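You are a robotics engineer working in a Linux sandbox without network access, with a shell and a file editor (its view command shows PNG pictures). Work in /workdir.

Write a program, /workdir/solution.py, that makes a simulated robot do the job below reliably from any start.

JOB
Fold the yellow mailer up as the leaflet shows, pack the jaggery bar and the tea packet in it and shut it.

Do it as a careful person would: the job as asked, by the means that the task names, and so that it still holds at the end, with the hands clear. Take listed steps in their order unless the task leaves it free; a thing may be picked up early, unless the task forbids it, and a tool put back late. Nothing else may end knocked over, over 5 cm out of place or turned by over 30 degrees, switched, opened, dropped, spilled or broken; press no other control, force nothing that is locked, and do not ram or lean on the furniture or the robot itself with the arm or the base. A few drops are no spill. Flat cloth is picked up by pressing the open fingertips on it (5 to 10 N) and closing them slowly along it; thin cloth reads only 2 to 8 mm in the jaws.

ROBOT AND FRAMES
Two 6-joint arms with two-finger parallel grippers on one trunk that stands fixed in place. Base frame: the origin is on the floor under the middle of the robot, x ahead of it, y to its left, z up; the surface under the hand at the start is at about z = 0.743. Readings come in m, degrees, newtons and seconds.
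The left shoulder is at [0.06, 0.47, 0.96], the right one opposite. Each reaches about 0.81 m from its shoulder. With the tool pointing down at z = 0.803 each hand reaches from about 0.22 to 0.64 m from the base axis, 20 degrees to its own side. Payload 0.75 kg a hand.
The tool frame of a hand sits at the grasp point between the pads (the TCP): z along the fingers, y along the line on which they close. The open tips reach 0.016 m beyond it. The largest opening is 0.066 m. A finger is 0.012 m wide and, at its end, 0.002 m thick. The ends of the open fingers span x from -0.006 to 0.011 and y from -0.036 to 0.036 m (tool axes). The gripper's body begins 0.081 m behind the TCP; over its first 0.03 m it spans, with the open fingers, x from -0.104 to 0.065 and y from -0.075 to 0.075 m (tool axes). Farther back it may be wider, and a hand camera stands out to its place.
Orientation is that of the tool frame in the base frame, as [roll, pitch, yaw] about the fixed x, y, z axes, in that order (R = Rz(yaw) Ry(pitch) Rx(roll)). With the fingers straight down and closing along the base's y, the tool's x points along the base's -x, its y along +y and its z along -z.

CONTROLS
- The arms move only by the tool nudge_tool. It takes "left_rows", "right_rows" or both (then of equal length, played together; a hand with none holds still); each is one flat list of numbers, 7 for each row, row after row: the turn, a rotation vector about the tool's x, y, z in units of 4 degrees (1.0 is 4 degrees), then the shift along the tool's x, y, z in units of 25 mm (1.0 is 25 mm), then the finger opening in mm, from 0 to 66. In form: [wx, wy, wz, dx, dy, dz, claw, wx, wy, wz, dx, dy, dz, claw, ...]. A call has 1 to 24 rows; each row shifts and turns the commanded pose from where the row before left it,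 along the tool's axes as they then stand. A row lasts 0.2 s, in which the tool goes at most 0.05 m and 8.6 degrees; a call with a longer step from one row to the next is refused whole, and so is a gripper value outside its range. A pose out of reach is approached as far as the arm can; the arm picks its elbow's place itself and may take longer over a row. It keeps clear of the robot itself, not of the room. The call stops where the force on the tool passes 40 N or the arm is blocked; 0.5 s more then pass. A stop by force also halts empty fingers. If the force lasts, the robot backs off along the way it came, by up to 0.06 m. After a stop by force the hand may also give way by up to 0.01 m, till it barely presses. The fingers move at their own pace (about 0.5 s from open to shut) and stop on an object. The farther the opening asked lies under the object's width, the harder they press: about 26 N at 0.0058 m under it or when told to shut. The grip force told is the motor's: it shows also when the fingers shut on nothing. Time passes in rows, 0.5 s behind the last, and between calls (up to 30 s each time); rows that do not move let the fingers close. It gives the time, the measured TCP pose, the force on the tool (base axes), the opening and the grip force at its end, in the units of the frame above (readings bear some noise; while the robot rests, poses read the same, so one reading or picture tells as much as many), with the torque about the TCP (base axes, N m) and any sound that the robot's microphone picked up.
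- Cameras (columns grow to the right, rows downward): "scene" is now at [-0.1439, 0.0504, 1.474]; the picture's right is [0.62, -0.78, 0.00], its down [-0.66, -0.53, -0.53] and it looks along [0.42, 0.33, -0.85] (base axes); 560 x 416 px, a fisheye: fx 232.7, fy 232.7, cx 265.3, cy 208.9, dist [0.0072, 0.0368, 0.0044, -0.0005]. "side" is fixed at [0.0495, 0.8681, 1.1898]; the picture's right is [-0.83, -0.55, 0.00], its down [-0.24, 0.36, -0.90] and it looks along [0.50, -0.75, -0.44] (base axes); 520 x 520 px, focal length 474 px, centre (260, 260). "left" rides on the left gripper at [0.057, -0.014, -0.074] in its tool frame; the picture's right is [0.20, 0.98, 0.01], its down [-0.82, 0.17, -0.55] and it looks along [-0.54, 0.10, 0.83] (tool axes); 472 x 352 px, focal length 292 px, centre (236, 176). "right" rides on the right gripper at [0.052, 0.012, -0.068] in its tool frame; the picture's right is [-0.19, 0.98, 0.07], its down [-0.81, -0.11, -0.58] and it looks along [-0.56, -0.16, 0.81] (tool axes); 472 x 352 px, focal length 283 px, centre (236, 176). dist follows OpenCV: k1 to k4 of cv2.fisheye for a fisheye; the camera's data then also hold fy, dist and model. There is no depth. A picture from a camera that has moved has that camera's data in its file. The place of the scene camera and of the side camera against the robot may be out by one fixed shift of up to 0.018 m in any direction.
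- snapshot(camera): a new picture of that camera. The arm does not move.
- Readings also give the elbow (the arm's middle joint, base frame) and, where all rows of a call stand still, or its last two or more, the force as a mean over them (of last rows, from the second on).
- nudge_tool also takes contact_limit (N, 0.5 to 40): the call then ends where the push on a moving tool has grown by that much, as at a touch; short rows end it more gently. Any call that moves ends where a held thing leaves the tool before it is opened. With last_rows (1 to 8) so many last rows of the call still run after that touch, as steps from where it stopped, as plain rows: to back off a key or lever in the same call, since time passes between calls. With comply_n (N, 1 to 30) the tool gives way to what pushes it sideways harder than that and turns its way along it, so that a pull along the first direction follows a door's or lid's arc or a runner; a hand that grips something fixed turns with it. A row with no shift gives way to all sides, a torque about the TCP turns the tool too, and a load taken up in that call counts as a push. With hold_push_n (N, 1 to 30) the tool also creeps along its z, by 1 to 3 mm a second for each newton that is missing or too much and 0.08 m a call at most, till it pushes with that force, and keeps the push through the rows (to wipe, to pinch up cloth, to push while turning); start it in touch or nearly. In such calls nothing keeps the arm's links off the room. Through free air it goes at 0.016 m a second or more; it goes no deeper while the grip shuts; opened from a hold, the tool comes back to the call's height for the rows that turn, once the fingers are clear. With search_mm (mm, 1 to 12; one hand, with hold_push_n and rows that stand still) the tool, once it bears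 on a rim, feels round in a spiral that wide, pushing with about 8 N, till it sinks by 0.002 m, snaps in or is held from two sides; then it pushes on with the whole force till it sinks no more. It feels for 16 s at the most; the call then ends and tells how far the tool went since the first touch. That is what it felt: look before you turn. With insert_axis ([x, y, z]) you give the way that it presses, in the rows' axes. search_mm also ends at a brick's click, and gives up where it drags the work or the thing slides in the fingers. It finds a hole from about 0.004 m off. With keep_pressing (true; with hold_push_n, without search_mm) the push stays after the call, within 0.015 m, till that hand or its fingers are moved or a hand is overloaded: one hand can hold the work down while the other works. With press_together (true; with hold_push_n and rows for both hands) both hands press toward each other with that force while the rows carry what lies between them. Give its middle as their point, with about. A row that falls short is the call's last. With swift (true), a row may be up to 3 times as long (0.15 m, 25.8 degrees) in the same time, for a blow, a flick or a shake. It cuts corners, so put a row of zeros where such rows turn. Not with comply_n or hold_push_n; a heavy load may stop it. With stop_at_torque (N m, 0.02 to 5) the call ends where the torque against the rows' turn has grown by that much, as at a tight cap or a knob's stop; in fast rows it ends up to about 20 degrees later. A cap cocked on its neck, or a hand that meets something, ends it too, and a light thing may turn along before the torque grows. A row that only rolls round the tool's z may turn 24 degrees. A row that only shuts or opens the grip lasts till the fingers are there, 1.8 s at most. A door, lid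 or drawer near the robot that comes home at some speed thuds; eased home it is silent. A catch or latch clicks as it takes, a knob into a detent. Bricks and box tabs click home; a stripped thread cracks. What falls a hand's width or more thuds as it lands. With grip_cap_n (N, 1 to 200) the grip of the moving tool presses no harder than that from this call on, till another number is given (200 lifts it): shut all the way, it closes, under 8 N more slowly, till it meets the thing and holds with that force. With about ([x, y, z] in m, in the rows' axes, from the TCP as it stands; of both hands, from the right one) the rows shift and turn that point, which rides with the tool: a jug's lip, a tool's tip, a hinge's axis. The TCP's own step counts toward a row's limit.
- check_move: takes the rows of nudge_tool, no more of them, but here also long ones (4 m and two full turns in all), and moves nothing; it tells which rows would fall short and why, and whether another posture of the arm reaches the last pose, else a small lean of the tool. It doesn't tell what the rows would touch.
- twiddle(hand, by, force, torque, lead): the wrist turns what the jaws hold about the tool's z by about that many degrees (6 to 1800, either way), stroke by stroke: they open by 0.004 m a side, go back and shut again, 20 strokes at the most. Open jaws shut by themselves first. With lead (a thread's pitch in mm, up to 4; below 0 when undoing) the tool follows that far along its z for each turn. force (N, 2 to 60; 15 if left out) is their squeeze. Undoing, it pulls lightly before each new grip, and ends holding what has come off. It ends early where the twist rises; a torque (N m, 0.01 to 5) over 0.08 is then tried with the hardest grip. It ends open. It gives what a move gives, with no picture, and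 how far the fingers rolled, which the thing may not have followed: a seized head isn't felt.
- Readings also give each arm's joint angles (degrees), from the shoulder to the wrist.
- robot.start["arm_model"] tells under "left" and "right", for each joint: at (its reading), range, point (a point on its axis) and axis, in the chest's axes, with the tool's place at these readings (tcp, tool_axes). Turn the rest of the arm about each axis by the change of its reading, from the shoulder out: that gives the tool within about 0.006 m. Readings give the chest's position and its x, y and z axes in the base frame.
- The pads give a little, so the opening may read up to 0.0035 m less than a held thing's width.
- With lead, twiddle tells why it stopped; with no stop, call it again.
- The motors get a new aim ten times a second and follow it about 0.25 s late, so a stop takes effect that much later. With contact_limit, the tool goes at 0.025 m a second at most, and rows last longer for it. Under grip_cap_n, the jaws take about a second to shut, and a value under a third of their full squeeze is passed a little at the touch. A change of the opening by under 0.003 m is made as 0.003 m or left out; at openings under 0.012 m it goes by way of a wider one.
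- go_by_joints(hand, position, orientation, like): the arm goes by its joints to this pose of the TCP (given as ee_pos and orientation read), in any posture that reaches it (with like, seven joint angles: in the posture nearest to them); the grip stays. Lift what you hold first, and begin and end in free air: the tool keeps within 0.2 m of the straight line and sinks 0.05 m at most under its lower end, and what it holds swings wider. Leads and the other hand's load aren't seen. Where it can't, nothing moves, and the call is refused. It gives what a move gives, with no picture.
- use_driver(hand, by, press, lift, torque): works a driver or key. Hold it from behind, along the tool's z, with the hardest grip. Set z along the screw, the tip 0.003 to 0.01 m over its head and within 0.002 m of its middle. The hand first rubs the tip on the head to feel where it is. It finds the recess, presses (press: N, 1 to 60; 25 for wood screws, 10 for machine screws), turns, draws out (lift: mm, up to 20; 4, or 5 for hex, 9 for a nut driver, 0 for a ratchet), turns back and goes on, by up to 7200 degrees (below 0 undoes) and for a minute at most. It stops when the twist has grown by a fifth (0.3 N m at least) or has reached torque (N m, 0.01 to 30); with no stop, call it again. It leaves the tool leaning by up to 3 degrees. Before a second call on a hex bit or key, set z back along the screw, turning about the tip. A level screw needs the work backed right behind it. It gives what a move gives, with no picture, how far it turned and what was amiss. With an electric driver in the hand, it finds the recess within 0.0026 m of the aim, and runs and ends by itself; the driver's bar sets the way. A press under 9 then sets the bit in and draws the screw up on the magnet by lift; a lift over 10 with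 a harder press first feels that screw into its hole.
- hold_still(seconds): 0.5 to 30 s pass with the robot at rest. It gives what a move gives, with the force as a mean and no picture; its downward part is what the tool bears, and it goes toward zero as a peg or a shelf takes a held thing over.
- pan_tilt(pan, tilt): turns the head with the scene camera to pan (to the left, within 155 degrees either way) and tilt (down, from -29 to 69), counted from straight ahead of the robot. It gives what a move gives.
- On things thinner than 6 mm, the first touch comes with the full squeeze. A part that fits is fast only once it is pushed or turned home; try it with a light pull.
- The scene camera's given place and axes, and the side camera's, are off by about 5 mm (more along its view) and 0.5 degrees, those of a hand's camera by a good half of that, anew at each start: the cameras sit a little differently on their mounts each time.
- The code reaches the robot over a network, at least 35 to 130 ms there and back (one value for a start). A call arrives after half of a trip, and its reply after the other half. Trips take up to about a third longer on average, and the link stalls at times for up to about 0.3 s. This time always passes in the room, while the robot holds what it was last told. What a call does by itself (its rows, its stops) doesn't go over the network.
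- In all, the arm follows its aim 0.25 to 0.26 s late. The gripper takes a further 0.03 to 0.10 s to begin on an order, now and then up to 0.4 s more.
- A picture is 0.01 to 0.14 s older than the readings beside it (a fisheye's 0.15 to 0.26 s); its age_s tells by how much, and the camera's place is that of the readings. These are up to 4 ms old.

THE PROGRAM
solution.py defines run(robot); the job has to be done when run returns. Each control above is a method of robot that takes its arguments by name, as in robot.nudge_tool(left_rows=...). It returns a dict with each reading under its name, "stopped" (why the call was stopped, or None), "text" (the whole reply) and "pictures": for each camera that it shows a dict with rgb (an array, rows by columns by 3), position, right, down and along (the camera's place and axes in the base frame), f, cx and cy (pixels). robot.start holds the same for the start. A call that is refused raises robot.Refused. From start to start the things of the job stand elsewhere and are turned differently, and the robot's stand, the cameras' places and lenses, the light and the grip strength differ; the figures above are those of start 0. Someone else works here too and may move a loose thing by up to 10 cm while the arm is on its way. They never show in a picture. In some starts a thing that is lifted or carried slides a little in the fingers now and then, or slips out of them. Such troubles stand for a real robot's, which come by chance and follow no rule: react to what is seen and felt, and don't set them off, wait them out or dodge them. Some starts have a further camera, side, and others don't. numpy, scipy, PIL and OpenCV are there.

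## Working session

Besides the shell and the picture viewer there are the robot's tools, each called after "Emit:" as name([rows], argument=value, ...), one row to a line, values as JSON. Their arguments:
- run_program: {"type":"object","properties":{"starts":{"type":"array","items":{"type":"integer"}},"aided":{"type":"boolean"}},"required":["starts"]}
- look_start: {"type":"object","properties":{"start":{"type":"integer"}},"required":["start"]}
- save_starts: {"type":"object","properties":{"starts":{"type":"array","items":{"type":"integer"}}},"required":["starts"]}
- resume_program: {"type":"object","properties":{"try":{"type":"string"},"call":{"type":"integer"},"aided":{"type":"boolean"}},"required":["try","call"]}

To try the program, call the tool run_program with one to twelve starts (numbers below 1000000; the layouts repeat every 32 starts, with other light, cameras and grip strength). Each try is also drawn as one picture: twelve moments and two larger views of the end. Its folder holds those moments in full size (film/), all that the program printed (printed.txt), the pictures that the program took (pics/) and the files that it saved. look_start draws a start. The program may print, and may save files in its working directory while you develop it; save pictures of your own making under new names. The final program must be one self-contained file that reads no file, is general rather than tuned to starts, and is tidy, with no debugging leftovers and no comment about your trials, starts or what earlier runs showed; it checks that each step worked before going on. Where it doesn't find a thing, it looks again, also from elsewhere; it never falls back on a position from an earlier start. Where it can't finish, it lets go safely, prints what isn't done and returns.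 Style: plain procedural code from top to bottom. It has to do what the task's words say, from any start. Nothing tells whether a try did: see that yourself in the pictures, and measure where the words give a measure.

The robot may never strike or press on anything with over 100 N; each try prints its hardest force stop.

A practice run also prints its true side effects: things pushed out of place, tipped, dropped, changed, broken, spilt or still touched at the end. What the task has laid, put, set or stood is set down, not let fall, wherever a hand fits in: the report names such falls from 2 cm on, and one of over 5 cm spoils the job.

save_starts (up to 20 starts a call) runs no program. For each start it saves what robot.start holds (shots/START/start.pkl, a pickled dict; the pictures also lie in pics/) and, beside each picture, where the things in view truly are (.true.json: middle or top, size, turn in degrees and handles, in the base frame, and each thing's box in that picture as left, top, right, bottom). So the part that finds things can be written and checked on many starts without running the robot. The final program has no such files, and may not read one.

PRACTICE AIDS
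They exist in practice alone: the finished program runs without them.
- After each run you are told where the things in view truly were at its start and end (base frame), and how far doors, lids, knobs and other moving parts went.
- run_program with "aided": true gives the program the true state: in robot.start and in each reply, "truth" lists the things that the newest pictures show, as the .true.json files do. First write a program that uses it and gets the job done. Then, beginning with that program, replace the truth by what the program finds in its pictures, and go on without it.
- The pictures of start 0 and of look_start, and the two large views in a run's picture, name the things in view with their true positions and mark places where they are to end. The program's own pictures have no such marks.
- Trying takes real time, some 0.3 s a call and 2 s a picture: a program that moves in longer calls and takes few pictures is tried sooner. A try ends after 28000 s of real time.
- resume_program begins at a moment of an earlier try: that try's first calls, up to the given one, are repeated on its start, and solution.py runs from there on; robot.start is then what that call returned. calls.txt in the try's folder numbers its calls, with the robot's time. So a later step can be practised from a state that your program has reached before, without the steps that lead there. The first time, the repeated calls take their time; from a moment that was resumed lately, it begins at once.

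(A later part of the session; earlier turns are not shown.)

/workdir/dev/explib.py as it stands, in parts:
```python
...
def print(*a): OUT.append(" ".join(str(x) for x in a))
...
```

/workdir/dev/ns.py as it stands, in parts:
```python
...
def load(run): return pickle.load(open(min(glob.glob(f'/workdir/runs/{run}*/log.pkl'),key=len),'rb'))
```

```bash
cd /workdir; cat src/d_plan.py
```

```text
# ---------------------------------------------------------------- keeping clear

FINGER_BALLS = np.array([[3, 1, -3, 4], [1.5, 4, -15, 8], [0, 7, -30, 12], [-3, 11, -47, 16], [-3, 15, -70, 22]])
BODY_BALLS = np.array([[-10, y, -108, 25] for y in (-56, -28, 0, 28, 56)]
                      + [[53, 0, -98, 22], [-88, 0, -135, 32], [-50, 0, -145, 28]]
                      + [[0, 0, z, 36] for z in (-150, -185, -220)])
PLATFORM_EDGE, PLATFORM_TOP = 165.0, 90.0
FOOTING = np.array([(x, y, 0.0) for x in (-30, 60) for y in (-40, 40)])
ENOUGH_ROOM = 8


def build_sheets():
    grid = np.mgrid[-124:300:7, -231:232:7].reshape(2, -1).T.astype(float)
    sheets = {}
    for name, (_, _, _, outline) in PANELS.items():
        inside = [p for p in grid if cv2.pointPolygonTest(outline[:, :2].astype(np.float32), tuple(p), False) > 0]
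        sheets[name] = np.vstack([RIMS[name][0]] + [(*p, CARD / 2) for p in inside])
    return sheets


SHEETS = build_sheets()


def mailer_points(box, folds):
    return np.vstack([apply(T, SHEETS[name]) for name, T in panel_frames(box, folds).items()])


def arm_balls(hand, postures, opening):
    """Centres (posture by ball) and radii of balls that cover the hand and the forearm."""
    tip, _, joints = chain(hand, np.atleast_2d(postures) + arms[hand]["offsets"])
    finger = FINGER_BALLS + [0, opening / 2, 0, 0]
    balls = np.vstack([finger, finger * [1, -1, 1, 1], BODY_BALLS])
    on_hand = balls[:, :3] @ np.swapaxes(tip[:, :3, :3], 1, 2) + tip[:, None, :3, 3]
    on_forearm = np.linspace(joints[:, 3], joints[:, 2], 7, axis=1)[:, 1:]
    return apply(arms[hand]["base"], np.concatenate([on_hand, on_forearm], 1)), np.r_[balls[:, 3], [32] * 6]


def platform_gap(centres, radii):
    """The gap to the robot's platform and to the columns on it that bear the arms."""
    platform = np.linalg.norm(np.maximum(centres[..., [0, 2]] - [PLATFORM_EDGE, PLATFORM_TOP], 0), axis=-1)
    column = np.linalg.norm(np.maximum(np.abs(centres) - [60, 470, 220], [-np.inf, -np.inf, 0]), axis=-1) - 60
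    return (np.minimum(platform, column) - radii).min()


def plan_path(hand, goal, opening):
    """Postures that lead to `goal` clear of the mailer, the other arm, the robot and the things on the table."""
    things = cKDTree(np.vstack([mailer_points(state["box"], state["folds"]), state["things"].data]))
    other = OTHER[hand]
    other_centres, other_radii = arm_balls(other, arms[other]["q"], arms[other]["opening"])

    def gaps(postures):
        centres, radii = arm_balls(hand, postures, max(opening, arms[hand]["opening"]))
        apart = np.linalg.norm(centres[:, :, None] - other_centres, axis=-1) - radii[:, None] - other_radii
        return np.minimum([(things.query(centres, distance_upper_bound=60)[0] - radii).min() - 18, apart.min() - 30,
                           (centres[..., 2] - radii).min() - 20, platform_gap(centres, radii) - 30], 0)

    def ways_out(q):
        T = pose_at(hand, q)
        home = unit((shoulder(hand) - T[:3, 3]) * [1, 1, 0])
        shifts = [-60 * T[:3, 2], -140 * T[:3, 2], 70 * UP, 150 * UP, 100 * home + 50 * UP, 130 * home + 150 * UP,
                  (0, 130 * SIDE[hand], 60), 100 * home + (290 - T[2, 3]) * UP]
        return [p for p in (joints_for(hand, frame(shift) @ T, q) for shift in shifts) if joint_margin(p) > 2]

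    start = arms[hand]["q"]
    outs, ins = ways_out(start), ways_out(goal)
    nodes = [start, goal, *outs, *ins]
    allowed = [gaps(start) - 2, gaps(goal) - 2]
    checked = {}

    def intrusion(a, b):
        if (a, b) not in checked:
            count = int(np.degrees(np.abs(nodes[b] - nodes[a]) @ [1, 1, 1, 0.3, 0.4, 0.2]) / 3) + 2
            limit = np.min([np.zeros(4)] + [allowed[i] for i in (a, b) if i < 2], axis=0)
            checked[a, b] = max((limit - gaps(np.linspace(nodes[a], nodes[b], count))).max(), 0)
        return checked[a, b]

    firsts = [[]] + [[2 + i] for i in range(len(outs))]
    lasts = [[]] + [[2 + len(outs) + i] for i in range(len(ins))]
    paths = sorted(([0, *a, *b, 1] for a in firsts for b in lasts),
                   key=lambda path: sum(np.linalg.norm(nodes[b] - nodes[a]) for a, b in zip(path, path[1:])))
    clear = next((path for path in paths if not any(intrusion(a, b) for a, b in zip(path, path[1:]))), None)
    best = clear or min(paths, key=lambda path: sum(intrusion(a, b) for a, b in zip(path, path[1:])))
    if not clear: say('  no clear path', hand, [round(intrusion(a, b)) for a, b in zip(best, best[1:])]) #D
    return [nodes[i] for i in best[1:]]


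def densely(poses):
    dense = poses[:1]
    for A, B in zip(poses, poses[1:]):
        count = int(np.linalg.norm(A[:3, :3] - B[:3, :3]) / 0.25 + np.linalg.norm(A[:3, 3] - B[:3, 3]) / 60) + 1
        dense += [blend(A, B, i / count) for i in range(1, count)] + [B]
    return np.array(dense)


def follow(hand, poses):
    """The postures in which the arm follows closely spaced poses best, and their margin in degrees."""
    options = []
    for q in postures_for(hand, poses):
        jump, wrist_bend = np.degrees([np.abs(np.diff(q, axis=0)).max(initial=0), np.abs(q[:, 4]).min()])
        options.append((q, min(joint_margin(q), (50 - jump) / 2, wrist_bend / 1.5)))
    return max(options, key=lambda option: min(option[1], 10))


def go_to_posture(hand, goal, opening):
    for _ in range(3):
        play({hand: joint_steps(hand, plan_path(hand, goal, opening), opening)}, free=True)
        if np.abs(read_joints(hand) - goal).max() < np.radians(60):
            return
        say('  wrong branch', hand, np.degrees(read_joints(hand)), np.degrees(goal)) #D
    raise Trouble("the %s arm does not get into its posture" % hand)


def travel(hand, poses, opening):
    """Go through free air to the first of the poses, ready for the rest of them."""
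    postures, margin = follow(hand, densely(poses))
    if margin < 0:
        raise Trouble("a pose is out of the %s arm's reach" % hand)
    go_to_posture(hand, postures[0], opening)


def park(hand):
    spot = frame((330, SIDE[hand] * 480, 170), attitude(0, 0, 0))
    if np.linalg.norm((pose(hand) - spot)[:3, 3]) > 40:
        travel(hand, [spot], 66)


def on_table(points):
    """How far points lie inside the table's edges."""
    return (state["edges"][:, 2] - points[:, :2] @ state["edges"][:, :2].T).min(initial=100)


def things_gap(centres, radii):
    return (state["things"].query(centres, distance_upper_bound=120)[0] - radii).min()


def mailer_room(box, card):
    points = apply(box, card)
    gap = things_gap(points, 8)
    return min(gap / 1.5, 8 * (gap - 5), platform_gap(points, 10), on_table(apply(box, FOOTING)))


def arm_room(hand, poses, opening):
    postures, margin = follow(hand, poses)
    if margin < 0:
        return margin - 30
    centres, radii = arm_balls(hand, postures, opening)
    return min(2 * margin - 8, platform_gap(centres, radii) - 22, things_gap(centres, radii) - 5)


def room_for(tasks, folds=None):
    """A function that tells how much room a place of the mailer leaves for tasks: a hand and its choice of ways.
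    Wherever a finger presses down, the table has to be under it."""
    card = mailer_points(np.eye(4), {**state["folds"], **(folds or {})})[::5]
    pressed = np.vstack([FOOTING] + [apply(T, [(0, opening / 2, 0), (0, -opening / 2, 0)])
                                     for task in tasks for T, opening, *push in task[1] if push and push[0][2] < -1])
    tasks = [(hand, [densely([point[0] for point in way]) for way in ways], max(point[1] for point in ways[0]))
             for hand, *ways in tasks]

    def room(box, to_beat=-np.inf):
        least = min(mailer_room(box, card), on_table(apply(box, pressed)) - 8, ENOUGH_ROOM)
        for hand, ways, opening in tasks:
            if least > to_beat:
                least = min(least, max(arm_room(hand, box @ poses, opening) for poses in ways))
        return least

    return room


def find_place(room, near):
    """The place nearest to `near` that has room enough, or else the one with the most."""
    shifts = np.mgrid[-120:121:15, -180:181:15, -42:43:7].reshape(3, -1).T
    shifts = shifts[np.argsort(np.linalg.norm(shifts * [1, 1, 2.5], axis=1))]
    best, most = near, -30
    for steps in (shifts, shifts[:250] / 3):
        for place in best + steps:
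            there = room(flat_frame(*place), most) if most < ENOUGH_ROOM else most
            if there > most:
                best, most = place, there
    check(most > -30, "there is no room to work on the mailer")
    say('  place', best[:2].round(), round(best[2]), 'room', round(most)) #D
    return flat_frame(*best)


def routes_to(goal):
    """Routes for the mailer to the goal, the most direct first, each after the room that it leaves."""
    start, card = state["box"], mailer_points(np.eye(4), state["folds"])[::5]
    change = heading_of(inverse(start) @ goal)
    changes = [change, change - 360 * np.sign(change)] if abs(change) > 120 else [change]
    offsets = sorted(np.mgrid[-80:121:40, -80:161:40].reshape(2, -1).T, key=np.linalg.norm)
    for offset, change in product(offsets, changes):
        boxes = [flat_frame(*(start * (1 - t) + goal * t)[:2, 3] + offset * min(1, 4 * t, 4 - 4 * t),
                            heading_of(start) + change * t * t * (3 - 2 * t)) for t in np.arange(13) / 12]
        rooms = np.array([mailer_room(box, card) for box in boxes])
        lacking = np.linspace(*np.maximum(ENOUGH_ROOM + 2 - rooms[[0, -1]], 0), len(rooms))
        yield (rooms + lacking).min(), boxes


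def roomy(options):
    """The first of the (room, choice) options that has room enough, or else the one with the most."""
    best = (-np.inf, None)
    for option in options:
        best = max(best, option, key=lambda pair: pair[0])
        if best[0] >= ENOUGH_ROOM:
            break
    if best[0] < 8: say('  tight', round(best[0])) #D
    return best[1]
```

```bash
cd /workdir; cat src/e_see.py
```

```text
# ---------------------------------------------------------------- pictures

TABLE_GUESS = frame((0, 0, -741))
PIXEL, FAR = 3.0, 1e4

# What is not known of the cameras and arms: a camera's shift and turn; for a hand also six joint offsets and
# the shift and turn of the arm's foot. These are the sizes to be expected.
HAND_SPREAD = np.array([3, 3, 6, 0.3, 0.3, 0.3] + [1.2, 0.8, 0.8, 3, 2.5, 3] + [4, 4, 9, 0.5, 0.5, 0.5])
SPREADS = {"scene": np.array([12, 12, 14, 0.5, 0.5, 0.5]), "left": HAND_SPREAD, "right": HAND_SPREAD}


def stated_place(picture):
    u, _, vt = np.linalg.svd(np.column_stack([picture["right"], picture["down"], picture["along"]]))
    return frame(np.array(picture["position"]) * 1000, u @ vt)


def from_above(picture):
    """The head's picture as a plain camera at the same place would take it, looking straight down."""
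    placed = stated_place(picture)
    x, y, height = apply(TABLE_GUESS, placed[:3, 3])
    lens = height / PIXEL, np.array([720 - y, 1000 - x]) / PIXEL
    R = np.array([[0.0, -1, 0], [-1, 0, 0], [0, 0, -1]])
    seen = rays(lens, pixel_grid((300, 450))) @ R.T @ placed[:3, :3]
    angle = np.arccos(seen[..., 2])
    if picture.get("model") == "fisheye":
        radius = angle * np.polyval([*picture["dist"][::-1], 1], angle ** 2)
    else:
        radius = np.tan(np.minimum(angle, 1.4))
    focal = [picture["f"], picture.get("fy", picture["f"])]
    source = unit(seen[..., :2]) * radius[..., None] * focal + [picture["cx"], picture["cy"]]
    rgb = cv2.remap(np.float32(picture["rgb"]), np.float32(source), None, cv2.INTER_CUBIC)
    return np.maximum(rgb, 0), lens, frame((x, y, height), R)


def pixel_grid(shape, step=1):
    return np.mgrid[:shape[0]:step, :shape[1]:step][::-1].transpose(1, 2, 0) + (step - 1) / 2


def rays(lens, pixels):
    return unit(np.concatenate([(pixels - lens[1]) / lens[0], np.ones(pixels.shape[:-1] + (1,))], -1))


def project(lens, T, points):
    seen = (points - T[:3, 3]) @ T[:3, :3]
    return lens[1] + lens[0] * seen[..., :2] / np.maximum(seen[..., 2:], 0.05 * np.linalg.norm(seen, axis=-1)[..., None])


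def on_plane(lens, T, pixels, height=0.0):
    along = rays(lens, pixels) @ T[:3, :3].T
    return T[:3, 3] + along * (height - T[2, 3]) / np.minimum(along[..., 2:], -0.02)


def sample(image, pixels):
    return map_coordinates(image, [pixels[..., 1], pixels[..., 0]], order=1, mode="nearest")


def arm_with(hand, errors):
    foot = frame(shoulder(hand))
    return dict(base=TABLE_GUESS @ foot @ small_move(errors[12:]) @ inverse(foot), offsets=np.radians(errors[6:12]))


def place_of(view, errors=None):
    camera = view["camera"]
    errors = state["errors"][camera] if errors is None else errors
    if camera == "scene":
        return view["placed"] @ small_move(errors)
    arm = arm_with(camera, errors)
    tip = arm["base"] @ chain(camera, view["joints"][camera] + arm["offsets"])[0]
    return tip @ arms[camera]["mount"] @ small_move(errors)


def make_view(camera, picture):
    """A picture as a plain camera takes it, and the arms as they stand in it."""
    if camera == "scene":
        rgb, lens, placed = from_above(picture)
    else:
        rgb, placed = np.float32(picture["rgb"]), None
        lens = picture["f"], np.array([picture["cx"], picture["cy"]]) - 0.5
    return dict(camera=camera, lens=lens, placed=placed, shape=rgb.shape[:2], rgb=cv2.GaussianBlur(rgb, (0, 0), 0.8) + 4,
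                joints={hand: read_joints(hand) for hand in HANDS}, openings={hand: width(hand) for hand in HANDS})


def learn_colours(views):
    """The table's tint in one camera's views, and how far and which way the mailer's yellow lies from it."""
    colours = []
    for view in views:
        spots = on_plane(view["lens"], place_of(view), pixel_grid(view["shape"]))
        colours.append(view["rgb"][(np.abs(spots[..., :2] - [450, 100]) < [190, 450]).all(axis=-1) & (robot_depth(view) == FAR)])
    tints = np.log(np.vstack(colours))
    tints -= tints[:, 1:2]
    table = np.median(tints[tints[:, 0] < np.percentile(tints[:, 0], 12) + 0.1], axis=0)
    warm, _, cold = (tints - table).T
    yellow = warm / 2 - cold > 0.45
    check(yellow.any(), "nothing yellow is seen")
    strength, hue = (np.median(measure[yellow]) for measure in (warm / 2 - cold, np.arctan2(warm, -cold)))
    state["colours"][views[0]["camera"]] = np.exp(table), np.clip(strength, 0.7, 1.2), max(hue, 0.1)


def add_colours(view):
    table, strength, hue = state["colours"][view["camera"]]
    red, green, blue = np.moveaxis(view["rgb"] / table, -1, 0)
    warm, cold = np.log(red / green), np.log(blue / green)
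    like_hue = np.clip((np.degrees(hue - np.arctan2(warm, -cold)) + 15) / 5, 0, 1) * np.clip(warm / hue * 5, 0, 1)
    view.update(warm=warm, cold=cold, glow=(red + green) / 2 - blue,
                yellow=np.clip((warm / 2 - cold) / strength * 4 - 1.2, 0, 1) * like_hue)
    return view


def take(camera):
    view = make_view(camera, call("snapshot", camera=camera)["pictures"][camera])
    return add_colours(view) if camera in state["colours"] else view


def robot_depth(view, margin=3):
    """For each pixel, how far off it may meet one of the arms or the robot's platform."""
    T, shape = place_of(view), view["shape"]
    along = rays(view["lens"], pixel_grid(shape, 4)) @ T[:3, :3].T
    level = on_plane(view["lens"], T, pixel_grid(shape, 4), min(PLATFORM_TOP, T[2, 3] / 2))
    depth = np.where(level[..., 0] < PLATFORM_EDGE + 20, 0, FAR)
    for hand in HANDS:
        centres, radii = arm_balls(hand, view["joints"][hand], view["openings"][hand])
        for centre, radius in zip(centres[0] - T[:3, 3], radii):
            distance = np.linalg.norm(centre)
            radius += distance / 100 + (0 if hand == view["camera"] else margin)
            if distance > radius + 12:
                hit = along @ centre > np.sqrt(distance ** 2 - radius ** 2)
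                depth[hit] = np.minimum(depth[hit], distance - radius)
    return cv2.resize(depth, None, fx=4, fy=4, interpolation=cv2.INTER_NEAREST)[:shape[0], :shape[1]]


# ---------------------------------------------------------------- finding the mailer

def facing_frames(frames, T):
    """The panels' frames, moved to the face that the camera at T sees."""
    frames = np.array(list(frames.values()))
    normals = frames[:, :3, 2]
    above = np.einsum("ij,ij->i", T[:3, 3] - frames[:, :3, 3], normals) > CARD / 2
    frames[:, :3, 3] += normals * np.where(above, CARD / 2, -CARD / 2)[:, None]
    return frames


def silhouette(view, T, frames):
    mask = np.zeros(view["shape"], np.uint8)
    for F, (_, _, _, outline) in zip(facing_frames(frames, T), PANELS.values()):
        cv2.fillConvexPoly(mask, np.int32(project(view["lens"], T, apply(F, outline)) * 16), 1, shift=4)
    return mask


def rim_at(frames, T, chosen, out=0.0):
    F = facing_frames(frames, T)[RIM_PANELS[chosen]]
    return np.einsum("nij,nj->ni", F[:, :3, :3], (RIM_POINTS + out)[chosen]) + F[:, :3, 3]


def find_edges(view, T, frames, reach):
    """Where the yellow ends, within `reach` of each rim point that should lie on the mailer's outline."""
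    lens, everything = view["lens"], np.arange(len(RIM_POINTS))
    points = rim_at(frames, T, everything)
    pixels, distance = project(lens, T, points), np.linalg.norm(points - T[:3, 3], axis=1)
    along, out = (project(lens, T, rim_at(frames, T, everything, step)) - pixels
                  for step in (np.cross(RIM_OUTWARDS, UP), RIM_OUTWARDS))
    normals = unit(along[:, ::-1] * [1, -1])
    normals *= np.sign((normals * out).sum(axis=1))[:, None]
    mask = cv2.morphologyEx(silhouette(view, T, frames), cv2.MORPH_CLOSE, np.ones((3, 3))).astype(float)
    size = np.array(mask.shape[::-1])
    free = np.max([sample(mask, pixels + normals * k) for k in (2.5, 4, 6)], axis=0) < 0.3
    chosen = everything[free & ((pixels > 4) & (pixels < size - 5)).all(axis=1) & ((points - T[:3, 3]) @ T[:3, 2] > 50)]
    pixels, normals, scale = pixels[chosen], normals[chosen], distance[chosen] / lens[0]

    span = np.clip(reach / scale, 2.5, 45)
    steps = np.arange(-span.max(initial=3), span.max(initial=3) + 0.1, 0.5)
    window = np.arange(-3, 3.1, 0.5)
    lines = pixels[:, None] + normals[:, None] * np.r_[steps[0] + window[:6], steps, steps[-1] + window[7:]][:, None]
    profile = np.lib.stride_tricks.sliding_window_view(sample(view["yellow"], lines), len(window), axis=1)
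    fall = profile @ -window / window[7:].sum() * (np.abs(steps) <= span[:, None])
    best = (fall - 0.3 * np.abs(steps) / span[:, None]).argmax(axis=1)
    found = pixels + normals * steps[best, None]
    for _ in range(2):
        glow = sample(view["glow"], found[:, None] + normals[:, None] * window[:, None])
        level = np.clip((glow - glow[:, -1:]) / np.maximum(glow[:, :1] - glow[:, -1:], 1), 0, 1)
        found = found + normals * (level.mean(axis=1, keepdims=True) - 0.5) * 6.5
    good = ((sample(view["yellow"], found - 3 * normals) > 0.7) & (sample(view["yellow"], found + 4 * normals) < 0.3)
            & (sample(view["robot"], found + normals) > distance[chosen]) & ((found > 3) & (found < size - 4)).all(axis=1))
    expected = (sample(view["robot"], pixels) > distance[chosen]).sum()
    return dict(chosen=chosen[good], found=found[good], normals=normals[good] * scale[good, None], expected=expected)


def fit(views, spreads, reaches, noise=6.0):
    """Adjust the box's place, folds and cameras named in `spreads` till the outline lies on the pictures' edges.
    Returns for each view the share of the outline that fits, and its length."""
    now = {"box": np.array([*state["box"][:2, 3], heading_of(state["box"])]), **state["errors"],
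           **{name: np.array([angle]) for name, angle in state["folds"].items()}}
    owners = [name for name in spreads for _ in now[name]]
    sigma = np.concatenate([np.broadcast_to(spreads[name], now[name].shape) for name in spreads])
    x = np.concatenate([now[name] for name in spreads])
    expected = np.where([name in SPREADS for name in owners], 0, x)

    def model(x):
        values = {**now, **dict(zip(spreads, np.split(x, np.cumsum([len(now[name]) for name in spreads]))))}
        return values, panel_frames(flat_frame(*values["box"]), {name: values[name][0] for name in PANELS})

    def misses(view, edge, values, frames):
        T = place_of(view, values[view["camera"]])
        off = project(view["lens"], T, rim_at(frames, T, edge["chosen"])) - edge["found"]
        return (off * edge["normals"]).sum(axis=1)

    for view in views:
        view["robot"] = robot_depth(view)
    for reach in reaches:
        values, frames = model(x)
        edges = [find_edges(view, place_of(view, values[view["camera"]]), frames, reach) for view in views]
        base = [misses(view, edge, values, frames) for view, edge in zip(views, edges)]
        columns = []
        for owner, step in zip(owners, np.eye(len(x)) * 0.01):
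            moved = model(x + step)
            columns.append(np.concatenate([b * 0 if owner in SPREADS and owner != view["camera"] else
                                           misses(view, edge, *moved) - b for view, edge, b in zip(views, edges, base)]))
        J, r, change = np.array(columns).T * 100, np.concatenate(base), np.zeros(len(x))
        for scale in np.geomspace(reach, reach / 5, 6):
            weights = 1 / (1 + ((r + J @ change) / scale) ** 2) / noise ** 2
            change = -np.linalg.solve(J.T * weights @ J + np.diag(sigma ** -2.0),
                                      J.T @ (weights * r) + (x - expected) / sigma ** 2)
        x = x + change
    values, frames = model(x)
    state["box"] = flat_frame(*values["box"])
    state["folds"] = {name: float(values[name][0]) for name in PANELS}
    state["errors"] = {name: values[name] for name in SPREADS}
    for hand in HANDS:
        arms[hand].update(arm_with(hand, values[hand]))
        arms[hand]["goal"] = pose_at(hand, arms[hand]["q"])
    for view, edge in zip(views, edges): view['edge'] = edge; view['res'] = misses(view, edge, values, frames) #D
    counts = [(np.abs(misses(view, edge, values, frames)) < 3).sum() for view, edge in zip(views, edges)]
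    return np.array([(count / max(edge["expected"], 1), 5 * count) for count, edge in zip(counts, edges)])


def evidence(view):
    """1 where the picture is yellow, -1 where it is not, 0 where the robot may hide it."""
    return np.float32(np.where(view["yellow"] > 0.5, 1, np.where(robot_depth(view) < FAR, 0, -1)))


def search_box(view, turns):
    """Slide and turn the mailer's outline over the view from above to where it covers the yellow best."""
    T, votes, found = place_of(view), cv2.copyMakeBorder(evidence(view), *[40] * 4, cv2.BORDER_CONSTANT), []
    for angle in turns:
        box = state["box"] @ flat_frame(0, 0, angle)
        mask = silhouette(view, T, panel_frames(box, state["folds"]))
        x, y, w, h = cv2.boundingRect(mask)
        _, score, _, corner = cv2.minMaxLoc(cv2.matchTemplate(votes, np.float32(mask[y:y + h, x:x + w]), cv2.TM_CCORR))
        before, after = on_plane(view["lens"], T, np.array([(x, y), np.subtract(corner, 40)]))
        found.append((score, frame(after - before) @ box))
    state["box"] = max(found, key=lambda option: option[0])[1]


def search_folds(view, guesses):
    """Of these guesses at some folds, keep the one with which the mailer covers the yellow best."""
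    T, votes, believed = place_of(view), evidence(view), state["folds"]

    def cover(folds):
        change = sum(abs(folds[name] - believed[name]) for name in folds)
        return votes[silhouette(view, T, panel_frames(state["box"], folds)) > 0].sum() - change / 4

    state["folds"] = max([believed] + [{**believed, **guess} for guess in guesses], key=cover)


def any_of(**angles):
    return [dict(zip(angles, values)) for values in product(*angles.values())]


def as_believed(*names):
    return [{name: fold(name) for name in names}]


def slack():
    """How far the folds that are free to spring may be from where they are believed to be."""
    if fold("back") < 15:
        return {}
    flaps = [name for name in PANELS if name.endswith(("ear", "wing", "tuck"))]
    return {**dict.fromkeys(("front", "back"), 1 if fold("left outer") > 80 else 5), "lid": 3, **dict.fromkeys(flaps, 8)}


def look(guesses=({},)):
    """Find the mailer anew from above, and the folds that are guessed at, starting from the best guess."""
    view, before, results = take("scene"), {"box": state["box"], "folds": state["folds"]}, []
    loose = guesses[0]
    for turns in ((), range(-30, 31, 5), range(-180, 180, 6)):
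        state.update(before)
        if turns:
            search_box(view, turns)
        search_folds(view, guesses)
        share, length = fit([view], {"box": [15, 15, 5], **slack(), **dict.fromkeys(loose, 8)}, [20, 14, 8, 5], 3)[0]
        state["folds"] = {**before["folds"], **{name: state["folds"][name] for name in loose}}
        results.append((length - 60 * len(results), share, {name: state[name] for name in before}))
        if share > 0.7:
            break
    length, share, best = max(results, key=lambda result: result[0])
    state.update(best if length > 200 and share > 0.3 else before)
    looked(share, length, loose) #D
    if state["box"] is before["box"]:
        raise Trouble("the mailer is not seen")
    return view


# ---------------------------------------------------------------- finding the other things

PACKETS = ("jaggery bar", "tea packet")
PACKET_FOOT, PACKET_TOP = 4.0, 24.0
TRAY_SIZE = (190, 125)


def shaped(mask, operation, size):
    return cv2.morphologyEx(np.uint8(mask), operation, cv2.getStructuringElement(cv2.MORPH_ELLIPSE, (size, size))) > 0


def outlines(mask):
    return [c[:, 0] for c in cv2.findContours(np.uint8(mask), cv2.RETR_EXTERNAL, cv2.CHAIN_APPROX_NONE)[0]]


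def filled(shape, outline):
    return cv2.fillPoly(np.zeros(shape, np.uint8), [np.int32(outline)], 1) > 0


def mailer_mask(view):
    return silhouette(view, place_of(view), panel_frames(state["box"], state["folds"])) > 0


def packet_patches(view, name, strength):
    """Outlines of what is at least that strongly of the packet's colour: green for tea, brown for jaggery."""
    warm, cold = view["warm"] / strength, view["cold"] / strength
    mask = (warm + cold < -0.22) & (warm < -0.04) if name == "tea packet" else (warm - cold / 2 > 0.5) & (warm > 0.33)
    mask &= ~shaped(mailer_mask(view), cv2.MORPH_DILATE, 7)
    return outlines(shaped(shaped(mask, cv2.MORPH_CLOSE, 9), cv2.MORPH_OPEN, 3))


def packet_points(packet, count=2):
    """Points through a packet, which is given as x, y, heading, length and width."""
    grid = np.mgrid[-0.5:0.5:count * 1j, -0.5:0.5:count * 1j, PACKET_FOOT:PACKET_TOP:2j].reshape(3, -1).T
    return apply(flat_frame(*packet[:3]), grid * [*packet[3:], 1])


def find_packet(view, name):
    """The patch of the packet's colour that is most like a flat block of its size within the right arm's reach."""
    T, lens, found = place_of(view), view["lens"], []
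    directions = np.array(cos_sin(np.arange(0, 360, 10)))
    for outline in (patch for strength in np.geomspace(1, 3.2, 7) for patch in packet_patches(view, name, strength)):
        spots = on_plane(lens, T, outline, PACKET_TOP - 5)
        (x, y), sides, heading = cv2.minAreaRect(np.float32(spots[:, :2]))
        if not (75 < max(sides) < 145 and 35 < min(sides) < 85) or np.hypot(*([x, y] - shoulder("right")[:2])) > 700:
            continue
        scale, reach = np.linalg.norm(spots[0] - T[:3, 3]) / lens[0], (outline @ directions).max(axis=0)

        def misses(p):
            core = packet_points(p - [0, 0, 0, 6 * scale, 6 * scale])
            return np.r_[(project(lens, T, core) @ directions).max(axis=0) + 3 - reach, (p[3] - 2 * p[4]) / scale] * scale

        best = least_squares(misses, [x, y, heading + 90 * (sides[1] > sides[0]), 102, 51], loss="soft_l1")
        found.append(((np.std(best.fun) + max(abs(best.x[3] - 104) - 13, 0) / 2) / (1.5 + scale), best.x))
    misfit, packet = min(found, key=lambda option: option[0], default=(np.inf, None))
    state['misfit'] = misfit #D
    return packet if misfit < 1 else None


def map_table(view):
    """The table's edges, and points on the things that stand on it besides the mailer.
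    The packets' tray mirrors the table, so it is placed by the packets."""
    shape = view["shape"]
    spots = on_plane(view["lens"], place_of(view), pixel_grid(shape))
    tint = np.hypot(*(cv2.GaussianBlur(np.float32(c), (0, 0), 1.2) for c in (view["warm"], 0.7 * view["cold"])))
    bare = shaped(tint < 0.11, cv2.MORPH_OPEN, 7)
    mailer = shaped(mailer_mask(view), cv2.MORPH_DILATE, 15)
    patches = [outline for outline in outlines(bare) if cv2.contourArea(outline) > 600]
    corners = cv2.approxPolyDP(cv2.convexHull(np.vstack(patches)), 1.5, True)[:, 0]
    rim = spots[corners[:, 1], corners[:, 0], :2]
    outwards = unit((np.roll(rim, -1, axis=0) - rim)[:, ::-1] * [1, -1])
    outwards *= np.sign(outwards[0] @ (rim[0] - rim.mean(axis=0)))
    state["edges"] = np.c_[outwards, (outwards * rim).sum(axis=1)]

    taken = shaped(filled(shape, corners) & ~bare & ~mailer & (robot_depth(view, 12) == FAR), cv2.MORPH_OPEN, 9)
    packets = [packet for packet in state["packets"].values() if packet is not None]
    blocks = [packet_points(packet, 8) for packet in packets]
    if len(packets) == 2 and np.linalg.norm((packets[0] - packets[1])[:2]) < 125:
        x, y = (packets[0] - packets[1])[:2]
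        state["tray"] = [*(packets[0] + packets[1])[:2] / 2, np.degrees(np.arctan2(y, x)), *TRAY_SIZE]
    if "tray" in state:
        blocks.append(packet_points(state["tray"], 16) * [1, 1, 0.5])
    tops = np.full(shape, 60.0)
    for packet in packets:
        tops[np.linalg.norm(spots[..., :2] - packet[:2], axis=-1) < 105] = 14
    for outline in outlines(taken & (tops > 14)):
        if max(cv2.minAreaRect(outline)[1]) * PIXEL > 310:
            tops[filled(shape, outline)] = 250
    slope = 10 + 3 * PIXEL * cv2.distanceTransform(np.uint8(taken), cv2.DIST_L2, 3)
    spots[..., 2] = np.minimum(tops, slope)
    state["things"] = cKDTree(np.vstack([spots[::3, ::3][taken[::3, ::3]], *blocks, -FAR * UP]))
```

```bash
cd /workdir; cat dev/ed.py dev/dbg.py dev/build.py dev/o.sh; ls runs | tail -30; ls dev
```

```text
import glob
def _f(a):
    fs=[f for f in glob.glob('/workdir/src/*.py') if a in open(f).read()];assert len(fs)==1,(a,fs);return fs[0]
def sub(a,b,new):
    f=_f(a);s=open(f).read();i=s.index(a);j=s.index(b,i) if b else len(s);open(f,'w').write(s[:i]+new+s[j:])
def rep(a,b):
    f=_f(a);s=open(f).read();open(f,'w').write(s.replace(a,b))

import pickle,copy,traceback,sys
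np.set_printoptions(precision=1,suppress=True,linewidth=220)
OUT=[];LOG=[];TRUTH={};FRESH=set();SHOWN={};STOP_AT=99;MAXFAIL=1
def say(*a): OUT.append(" ".join(" ".join(str(x) for x in a).split()).replace('[ ','[').replace(' ]',']'))
SHORT={'front wall':'F','back wall':'B','lid':'lid','tuck flap':'tuck','left outer wall':'Lo','left wall top':'Lt','left inner wall':'Li','right outer wall':'Ro','right wall top':'Rt','right inner wall':'Ri','left front ear':'Lfe','left back ear':'Lbe','right front ear':'Rfe','right back ear':'Rbe','left lid wing':'Lw','right lid wing':'Rw'}
LONG={v:'yellow mailer '+k for k,v in SHORT.items()}
PN={'F':'front','B':'back','lid':'lid','tuck':'tuck',**{a+k:s+' '+v for a,s in zip('LR',HANDS) for k,v in dict(o='outer',t='top',i='inner',fe='front ear',be='back ear',w='wing').items()}}
def _note(r,name):
    if r.get('truth'): FRESH.clear()
    for t in r.get('truth',[]): TRUTH[t['name']]=t; FRESH.add(t['name'])
    LOG.append(dict(tag=name,**r));_keep()
    for l in r['text'].split('\n'):
        if 'heard' in l and name!='start': say('  ',len(LOG)-1,l)
def _keep(): LOG[-1].update(arms=copy.deepcopy(arms),state={k:v if k=='things' else copy.deepcopy(v) for k,v in state.items() if k not in('robot','reading')})
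_call=call
def call(name,**a):
    r=_call(name,**a);_note(r,name);return r
def ang(n): return TRUTH[LONG[n]]['now'] if LONG[n] in TRUTH else np.nan
def true_frame():
    loc={'':(0,0),' back wall':(59,0),' front wall':(-59,0),' left outer wall':(0,93.3),' right outer wall':(0,-93.3)}
    ks=[k for k in loc if 'yellow mailer'+k in FRESH]
    if not ks: return state['box']
    A=np.array([complex(*loc[k]) for k in ks]);B=np.array([complex(*TRUTH['yellow mailer'+k]['pivot' if k else 'centre'][:2]) for k in ks])*1000
    a=np.angle(((B-B.mean())*np.conj(A-A.mean())).sum()+3000*np.exp(1j*np.radians(TRUTH['yellow mailer']['yaw']+90)));c=B.mean()-A.mean()*np.exp(1j*a)
    return state.get('gauge',np.eye(4))@flat_frame(c.real,c.imag,np.degrees(a))
def ints(v): return np.round(v).astype(int)
def changed():
    o=[v for v in LONG if LONG[v] in FRESH and abs(ang(v)-SHOWN.get(v,0))>1.5]
    SHOWN.update({v:ang(v) for v in o});return ' '.join(f'{v}={ang(v):.0f}' for v in o)
def off(): D=inverse(state['box'])@true_frame();return np.r_[D[:2,3],heading_of(D)]
def st(tag='',*hands):
    M=true_frame();t=TRUTH.get('yellow mailer',{}).get('tilt',0)
    say(len(LOG)-1,tag,*[f"{h[0]}{ints((inverse(M)@pose(h))[:3,3])}f{ints(M[:3,:3].T@force(h))}" for h in hands],f'M{ints(off())}'*bool(abs(off()).max()>1.5),f't{t}'*(t>1),changed())
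def looked(share,length,loose):
    c=changed()
    if share<.6 or abs(off()*[1,1,2]).max()>2.5 or loose or c: say(len(LOG)-1,'look %.1f'%share,f'M{ints(off())}'*bool(abs(off()*[1,1,2]).max()>2.5),*[f'{k}:{state["folds"][k]:.0f}' for k in loose],c)
def calibrated(shares):
    state.pop('gauge',0);o=off();state['gauge']=state['box']@inverse(true_frame());say('cal',np.percentile(shares,[0,30]),o,*[state['errors'][h][[2,9,10,11]] for h in HANDS])
def found(name,p):
    if name in TRUTH: t=TRUTH[name];say('  found',round(state['misfit'],2),np.r_[p[:2]-apply(state['gauge'],np.array(t['centre'])*1000)[:2],(p[2]-t['yaw']+90)%180-90,p[4]-t['size'][1]*1000])
def snap(*cams):
    for c in cams: call('snapshot',camera=c)
def resume():
    if RESUME:
        import base64,zlib
        d=pickle.loads(zlib.decompress(base64.b64decode(RESUME)));arms.update(d['arms']);state.update(d['state']);LOG.extend([None]*d['n']);state['failures']=0
    _note(state['robot'].start,'start');first()
def first(): pass
def next_step():
    if state['step']: call('hold_still',seconds=.5)
    say('==',len(LOG)-1,'step',state['step'],'t',int(state['reading']['time']),changed());return state['step']<STOP_AT
def where(): return ' '.join(f'{f.name}:{f.lineno}' for f in traceback.extract_tb(sys.exc_info()[2]) if f.name not in('run','check','play','move'))
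def troubled(t):
    say('!!',len(LOG)-1,str(t)[:110],where(),changed())
    if state['failures']+1>=MAXFAIL: raise SystemExit
_run=run
def run(robot):
    try: _run(robot)
    except SystemExit: pass
    except Exception as e: say('EXC',where(),repr(e))
    finally:
        say('end',state['step'],'t',int(state['reading']['time']),changed())
        pickle.dump(LOG,open('log.pkl','wb')); open('out.txt','w').write('\n'.join(OUT)+'\n')
import sys,glob,pickle,base64,zlib,re
# build.py final | build.py 'python code or file' [run call]
s=''.join(open(f).read().strip('\n')+'\n\n\n' for f in sorted(glob.glob('/workdir/src/*.py')))
if sys.argv[1]=='final': s=''.join(l for l in s.splitlines(True) if not l.rstrip().endswith('#D'))
else:
    R=''
    if len(sys.argv)>2:
        n=int(sys.argv[3]);e=pickle.load(open(glob.glob(f'/workdir/runs/{sys.argv[2]}/log.pkl')[0],'rb'))[n]
        R=base64.b64encode(zlib.compress(pickle.dumps(dict(arms=e['arms'],state=e['state'],n=n)))).decode()
    s+=f'RESUME={R!r}\n'+open('/workdir/dev/dbg.py').read()+(open('/workdir/dev/'+sys.argv[1]).read() if sys.argv[1].endswith('.py') else sys.argv[1])
compile(s,'solution.py','exec')
open('/workdir/solution.py','w').write(s.rstrip()+'\n')
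#!/bin/sh
# o.sh [pattern] [run]: out.txt of every start of the last (or given) run
r=${2:-$(ls /workdir/runs | tail -1 | cut -c1-3)}
for d in $(ls -dv /workdir/runs/${r}*); do echo "#### $(basename $d)"; grep -E "${1:-.}" $d/out.txt; done
055_start2
055_start28
055_start9
056_start2
056_start5
056_start9
058_start5
059_start5
060_start0
060_start10
060_start24
060_start28
060_start3
060_start8
061_start0
061_start10
061_start2
061_start28
061_start3
061_start31
061_start8
061_start9
062_start0
062_start1
062_start10
062_start28
062_start4
062_start6
062_start7
062_start8
b.sh
build.py
cal.pkl
cal1.py
cal2.py
cal3.py
cal4.py
cal_s1.pkl
calib.pkl
col.py
d.sh
dbg.py
dry.py
e1.py
e2.py
e3.py
e3_053.py
e4.py
ed.py
evl.py
evp.py
explib.py
fing.py
flat.py
flat2.py
geo.py
harvest.py
kin.py
last.sh
lay.py
m.png
m.py
m2.png
m3.png
maps.pkl
mkmaps.py
mont.py
ns.py
o.sh
ov.py
rect.py
s2.py
s3.py
s4.py
servo.py
shape.py
t1.py
t2.py
t3.py
t4.py
t5.py
t6.py
tab.py
top.py
util.py
vis.py
why.py
x.py
```

```bash
cd /workdir; cat dev/dry.py dev/d.sh; cat dev/vis.py
```

```text
# dry.py layouts... : the whole program on ideal kinematics; prints places, tight spots, near collisions
import sys,pickle,glob,numpy as np,traceback,time
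from scipy.spatial.transform import Rotation
SRC=compile(''.join(open(f).read().strip('\n')+'\n\n\n' for f in sorted(glob.glob('/workdir/src/*.py'))),'solution.py','exec');M=pickle.load(open('/workdir/dev/maps.pkl','rb'))
def dry(s):
    g={};exec(SRC,g);out=[];st,arms=g['state'],g['arms'];near={};T=[0]
    class Fake:
        start=pickle.load(open(f'/workdir/shots/{s}/start.pkl','rb'));Refused=ValueError
        def __getattr__(s,n): return lambda **a: dict(st['reading'],stopped=None,text='heard: click')
    def play(tracks,free=False,**o):
        r=st['reading']=dict(st['reading']);n=max(map(len,tracks.values()));T[0]+=n*.2+.7
        where=next(f'{f.name}:{f.lineno}' for f in traceback.extract_stack()[::-1] if f.filename=='solution.py' and f.name not in('move','move_together','work','travel','go_to_posture','approach','withdraw','let_go','grip','settle','pin','park'))
        for i in range(n):
            for h,t in tracks.items():
                q,w,p=t[min(i,len(t)-1)];j=np.degrees(np.abs(q-arms[h]['q']).max())
                if j>25: near[where,h[0]+'jump']=min(-j,near.get((where,h[0]+'jump'),0))
                arms[h].update(q=q,opening=w,push=np.array(p),goal=g['pose_at'](h,q))
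                P=g['chain'](h,q)[0];r[h+'_ee_pos']=(P[:3,3]-16*P[:3,2])/1000;r[h+'_orientation']=Rotation.from_matrix(P[:3,:3]).as_euler('xyz',degrees=True)
                r[h+'_joint angles']=np.insert(np.degrees(q),2,0);r[h+'_width']=w/1000
                if 0 and where.split(':')[0] not in ('fold_flap','leave_flap','roll_side','survey','fold_lid_flaps'): near[where.split(':')[0],h[0]+'up']=0
            B={h:g['arm_balls'](h,arms[h]['q'],arms[h]['opening']) for h in arms};(a,ra),(b,rb)=B.values()
            for k,d,lim in [('arms',(np.linalg.norm(a[0][:,None]-b[0],axis=2)-ra[:,None]-rb).min(),12)]+[x for h in tracks for x in(('plat',g['platform_gap'](*B[h]),18),('thing',g['things_gap'](*B[h]) if 'pack' not in where else 9,0))]:
                if d<lim: near[where,k]=min(d,near.get((where,k),99))
        if any(f.name in('go_to_posture','slide_to') for f in traceback.extract_stack()) and not any(arms[h]['push'].any() for h in tracks) and len(tracks)==1:
            for h in tracks:
                c,r=B[h];d=(g['cKDTree'](g['mailer_points'](st['box'],st['folds'])).query(c[0])[0]-r).min()
                if d<12: near[where,'card']=min(d,near.get((where,'card'),99))
    def check(c,t):
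        if not c and ('reach' in t or 'room' in t): raise g['Trouble'](t)
    nop=lambda *a,**k:None
    def say(*a):
        t=' '.join(' '.join(map(str,a)).split()).replace('.','').replace('[ ','[').replace('place ','').replace(' room ','/')
        if 'slid' not in t: out.append(t)
    g.update(play=play,check=check,look=nop,st=nop,say=say,ints=nop,found=nop,take=nop,map_table=nop,find_packet=lambda v,n:M[s]['packets'][n],lies_there=lambda *a:True,search_folds=nop,fit=nop,ang=nop)
    g['begin'](Fake());st.update(M[s]);st['packets']=dict(st['packets']);t0=time.time()
    try:
        g['survey']()
        for k,(_,f) in enumerate(g['STEPS'][1:]): out.append(f'|{k+1}');f()
    except Exception as e: out.append('!! '+repr(e)+' '.join(f'{f.name}:{f.lineno}' for f in traceback.extract_tb(sys.exc_info()[2])[1:4]))
    return f'{s}: '+' '.join(out)+f' t{T[0]:.0f} cpu{time.time()-t0:.0f}'+'\n    '*bool(near)+'; '.join(f'{w} {k} {d:.0f}' for (w,k),d in near.items())
if __name__=='__main__':
    import multiprocessing as mp
    for r in mp.Pool(2).imap(dry,[int(a) for a in sys.argv[1:]] or range(32)): print(r,flush=True)
#!/bin/sh
cd /workdir/dev; export OMP_NUM_THREADS=1 OPENBLAS_NUM_THREADS=1; timeout 570 python3 dry.py "$@" | sed -E -e 's/\[(370 170|465 185|415 165)\] 0\/8//g; s/\[385 55\] 175\/8//; s/\[380 150\] -5\/8//; s/\[360 50\] 90\/8//g; s/ +/ /g'
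from lay import *
import types,time
def overlay(view,sc=1):
    T=place_of(view);im=Image.fromarray((np.clip(view['rgb']/255,0,1)**.7*255).astype('u1'));im=im.resize((im.width*sc,im.height*sc),Image.BICUBIC);d=ImageDraw.Draw(im)
    for F,p in zip(facing_frames(panel_frames(state['box'],state['folds']),T),PANELS.values()):
        uv=(project(view['lens'],T,apply(F,p[3]))+.5)*sc;d.polygon([tuple(x) for x in uv.clip(-3000,3000)],outline=(255,0,0))
    if 'edge' in view:
        for p in (view['edge']['found']+.5)*sc: d.ellipse((p[0]-1,p[1]-1,p[0]+1,p[1]+1),fill=(0,0,255))
    return im
def sheet(ims,cols,out='/tmp/m.png'):
    w=max(i.width for i in ims);h=max(i.height for i in ims);M=Image.new('RGB',(w*cols,h*-(-len(ims)//cols)))
    for k,i in enumerate(ims): M.paste(i,(k%cols*w,k//cols*h))
    M.save(out)
SHORT={'front wall':'front','back wall':'back','lid':'lid','tuck flap':'tuck',**{s+' '+a:s+' '+b for s in HANDS for a,b in {'outer wall':'outer','wall top':'top','inner wall':'inner','front ear':'front ear','back ear':'back ear','lid wing':'wing'}.items()}}
def tframe(tr):
    loc={'':(0,0),' back wall':(59,0),' front wall':(-59,0),' left outer wall':(0,93.3),' right outer wall':(0,-93.3)}
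    ks=[k for k in loc if 'yellow mailer'+k in tr]
    A=np.array([complex(*loc[k]) for k in ks]);B=np.array([complex(*tr['yellow mailer'+k]['pivot' if k else 'centre'][:2]) for k in ks])*1000
    a=np.angle(((B-B.mean())*np.conj(A-A.mean())).sum()+3000*np.exp(1j*np.radians(tr['yellow mailer']['yaw']+90)));c=B.mean()-A.mean()*np.exp(1j*a)
    return flat_frame(c.real,c.imag,np.degrees(a))
def tfolds(tr): return {v:tr['yellow mailer '+k]['now'] for k,v in SHORT.items() if 'yellow mailer '+k in tr}
def err(M): D=inverse(M)@state['box'];return np.r_[(state['box']-M)[:2,3],heading_of(D)]
def at_call(L,n):
    e=L[n];state.update(e['state'],reading=next(x for x in L[n::-1] if x and 'left_ee_pos' in x));arms.update(e['arms'])
    if e['tag']=='snapshot':
        (c,p),=e['pictures'].items();v=make_view(c,p);old=state['colours'][c]
        if len(old)<3: learn_colours([v]);state['colours'][c]=(*old,state['colours'][c][2])
        return add_colours(v)
def grey(m): return Image.fromarray((np.clip(m,0,1)*255).astype('u1'))
def crop(v,im,sc=2,r=95):
    c=project(v['lens'],place_of(v),apply(state['box'],(25,0,40)))*sc;return im.crop((int(c[0]-r*sc),int(c[1]-r*sc*.85),int(c[0]+r*sc),int(c[1]+r*sc*.85)))
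def pair(v,sc=2): return [crop(v,overlay(v,sc),sc),crop(v,grey(v['yellow']*.7+.3*(robot_depth(v)<FAR)).resize((450*sc,300*sc)),sc)]
def mapim(v,sc=2):
    im=overlay(v,sc);D=ImageDraw.Draw(im);P=state['things'].data[:-1]
    for p,z in zip((project(v['lens'],place_of(v),P*[1,1,0])+.5)*sc,P[:,2]): D.point(tuple(p),fill=(255,0,0) if z>61 else (0,255,255) if z>25 else (255,0,255))
    g=pixel_grid((300,450));m=np.array([on_table(p[None]) for p in on_plane(v['lens'],place_of(v),g[::2,::2]).reshape(-1,3)]);[D.point(tuple(p*sc),fill='white') for p in g[::2,::2].reshape(-1,2)[np.abs(m)<3]]
    return im
```

```bash
cd /workdir; cat runs/062_start10/out.txt | cut -c1-190 | head -70; cd dev; python3 - <<'E'
import pickle
L=pickle.load(open('/workdir/runs/062_start10/log.pkl','rb'))
for i,e in enumerate(L):
    if e and ('out of reach' in e['text'] or "robot's body" in e['text']):
        print(i,[l[:260] for l in e['text'].split('\n') if 'reach' in l or 'body' in l])
E
```

```text
== 0 step 0 t 0
5 look 1.0 M[-6 -1 0]
42 look 1.0 M[-6 -1 0]
76 look 1.0 M[-6 -1 0]
cal [0.8 0.9] [-6.3 0.1 0.3] [1.9 4.3 -1.9 2.1] [9.6 2.8 0.5 -1.4]
== 78 step 1 t 145
place [385 185] 21 room 8
tight 7
!! 84 a pose was out of reach raise_back_wall:1500 make_room:1262 slide_to:1158 drag:1139 move_together:312
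== 89 step 1 t 165
92 look 1.0 back:-0
place [385 185] 21 room 8
tight 6
!! 97 a pose was out of reach raise_back_wall:1500 make_room:1262 slide_to:1158 drag:1139 move_together:312
== 102 step 1 t 192
105 look 1.0 back:-0
place [385 185] 21 room 8
112 drag [7 1] -2 l[14 147 3]f[-6 2 7] r[17 -192 4]f[-8 -9 15]
114 drag [-4 3] -1 l[10 147 3]f[7 0 5] r[26 -195 5]f[-8 -6 15]
116 drag [-1 2] -1 l[5 146 3]f[2 1 2] r[36 -197 6]f[-7 -3 13]
125 drag [4 -2] -1 l[16 145 3]f[-3 3 3] r[13 -195 5]f[-7 -4 12]
127 drag [-3 0] 2 l[15 146 3]f[5 -1 3] r[18 -197 6]f[-7 -3 11]
129 drag [2 0] -0 l[19 139 3]f[-2 2 2] r[21 -199 6]f[-8 -3 11]
131 drag [-1 0] 1 l[16 140 3]f[4 -3 1] r[24 -201 7]f[-9 -4 13]
133 drag [2 -2] 0 l[19 134 3]f[-4 5 8] r[26 -202 7]f[-10 -2 12]
144 pried w63.1 [0.2 -2.1 1.1] l[178 101 18]f[-11 10 22] M[0 -2 -1] Lw=32
150 look 0.8 Lw=10
159 under l[192 70 24]f[-4 6 4] r[-15 -58 10]f[-1 -1 21] B=2 Lw=23
160 forked l[68 77 133]f[4 -1 -4] B=76 lid=8 Lw=12
163 look 0.8 back:33 B=31 lid=1
tight 8
182 pressed 27 l[12 69 34]f[11 -7 32] B=153 Lbe=-41 Rbe=-46
185 look 0.9 back:92 Lbe=-21 Rbe=-25
== 186 step 2 t 342
190 look 0.9 front:-3 B=92
place [465 185] 0 room 8
197 held w1.9 l[58 71 52]f[-3 1 4] M[82 -23 -19] lid=-1 Lbe=-7 Lw=11
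200 look 0.8 Lbe=-15
212 pried w59.5 [-0.5 -1.1 0.2] l[-79 3 17]f[-12 9 28] M[7 -3 1] F=30 B=90
217 look 0.7 F=9
225 under l[-104 -72 13]f[-2 1 2] r[-4 -107 11]f[1 1 17]
228 pinched w1.9 l[-83 -75 29]f[-4 2 4] M[3 1 -1] F=48
== 234 step 3 t 441 F=50 B=87
237 look 0.7 M[3 0 -1] back:83
place [415 195] 0 room 8
239 look 0.7 M[4 0 -1]
243 held w1.9 l[-60 38 40]f[1 -1 2] M[-55 13 -2] F=89
249 held w1.9 r[-60 -39 37]f[-2 -5 2] M[2 0 0]
255 ploughed l[-59 66 40]f[-3 3 2] M[5 -2 0] Lfe=150
257 flap shut w6.3 l[-57 64 42]f[-2 4 6] B=86 Lfe=172
261 look 0.8 Lfe=93
264 ploughed l[50 71 46]f[-3 2 2] M[3 -3 -1] Lbe=131
266 flap shut w4.8 l[57 70 46]f[5 3 0] M[2 -2 0] B=90 lid=0 Lbe=172
269 look 0.9 B=87 Lfe=86
271 under l[1 225 4]f[4 3 -4] M[2 -4 0] t11 F=79 Lbe=90
274 rolled w36 l[-2 87 12]f[1 -3 5] M[3 -3 0] F=90 Lo=89 Lt=88 Li=77 Lfe=90 Rbe=-23
!! 275 stopped in row 2 (left hand): the held thing left the tool; the commanded pose is now the measured one close_left_side:1650 close_side:1626 roll_side:1597 work:1078 move_together:312 
== 280 step 3 t 543 F=51 Lo=50 Lt=42 Li=62 Lfe=86
283 look 0.7 M[5 1 -1] left outer:50 left top:28 left inner:63
place [415. 200.] -14 room 6
285 look 0.7 M[7 2 -2]
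289 held w1.9 l[-59 37 39]f[0 0 10] M[-12 11 -21] F=90 B=85
296 held w1.9 r[-59 -40 35]f[0 -5 1]
305 look 0.9 B=89 Lt=44 Lfe=88 Lw=12
307 under l[-3 130 69]f[-4 1 1]
!! 309 stopped in row 17 (left hand): the force on the tool passed its limit at 52 N (the readings are from after the close_left_side:1650 close_side:1626 roll_side:1595 work:1078 move_toget
== 314 step 3 t 627 F=51 Lo=50 Lt=43 Li=62 Lbe=90
318 look 0.7 M[7 1 -2] left outer:50 left top:27 left inner:62 B=88
place [415. 200.] -14 room 6
320 look 0.8 M[3 1 -1]
84 ["right hand out of reach, approached as far as the arm can: row 3 (row 3: the arm would meet the robot's body; short by 0.004 m and 0.0 degrees)"]
97 ["right hand out of reach, approached as far as the arm can: row 4 (row 4: the arm would meet the robot's body; short by 0.006 m and 1.0 degrees)"]
```

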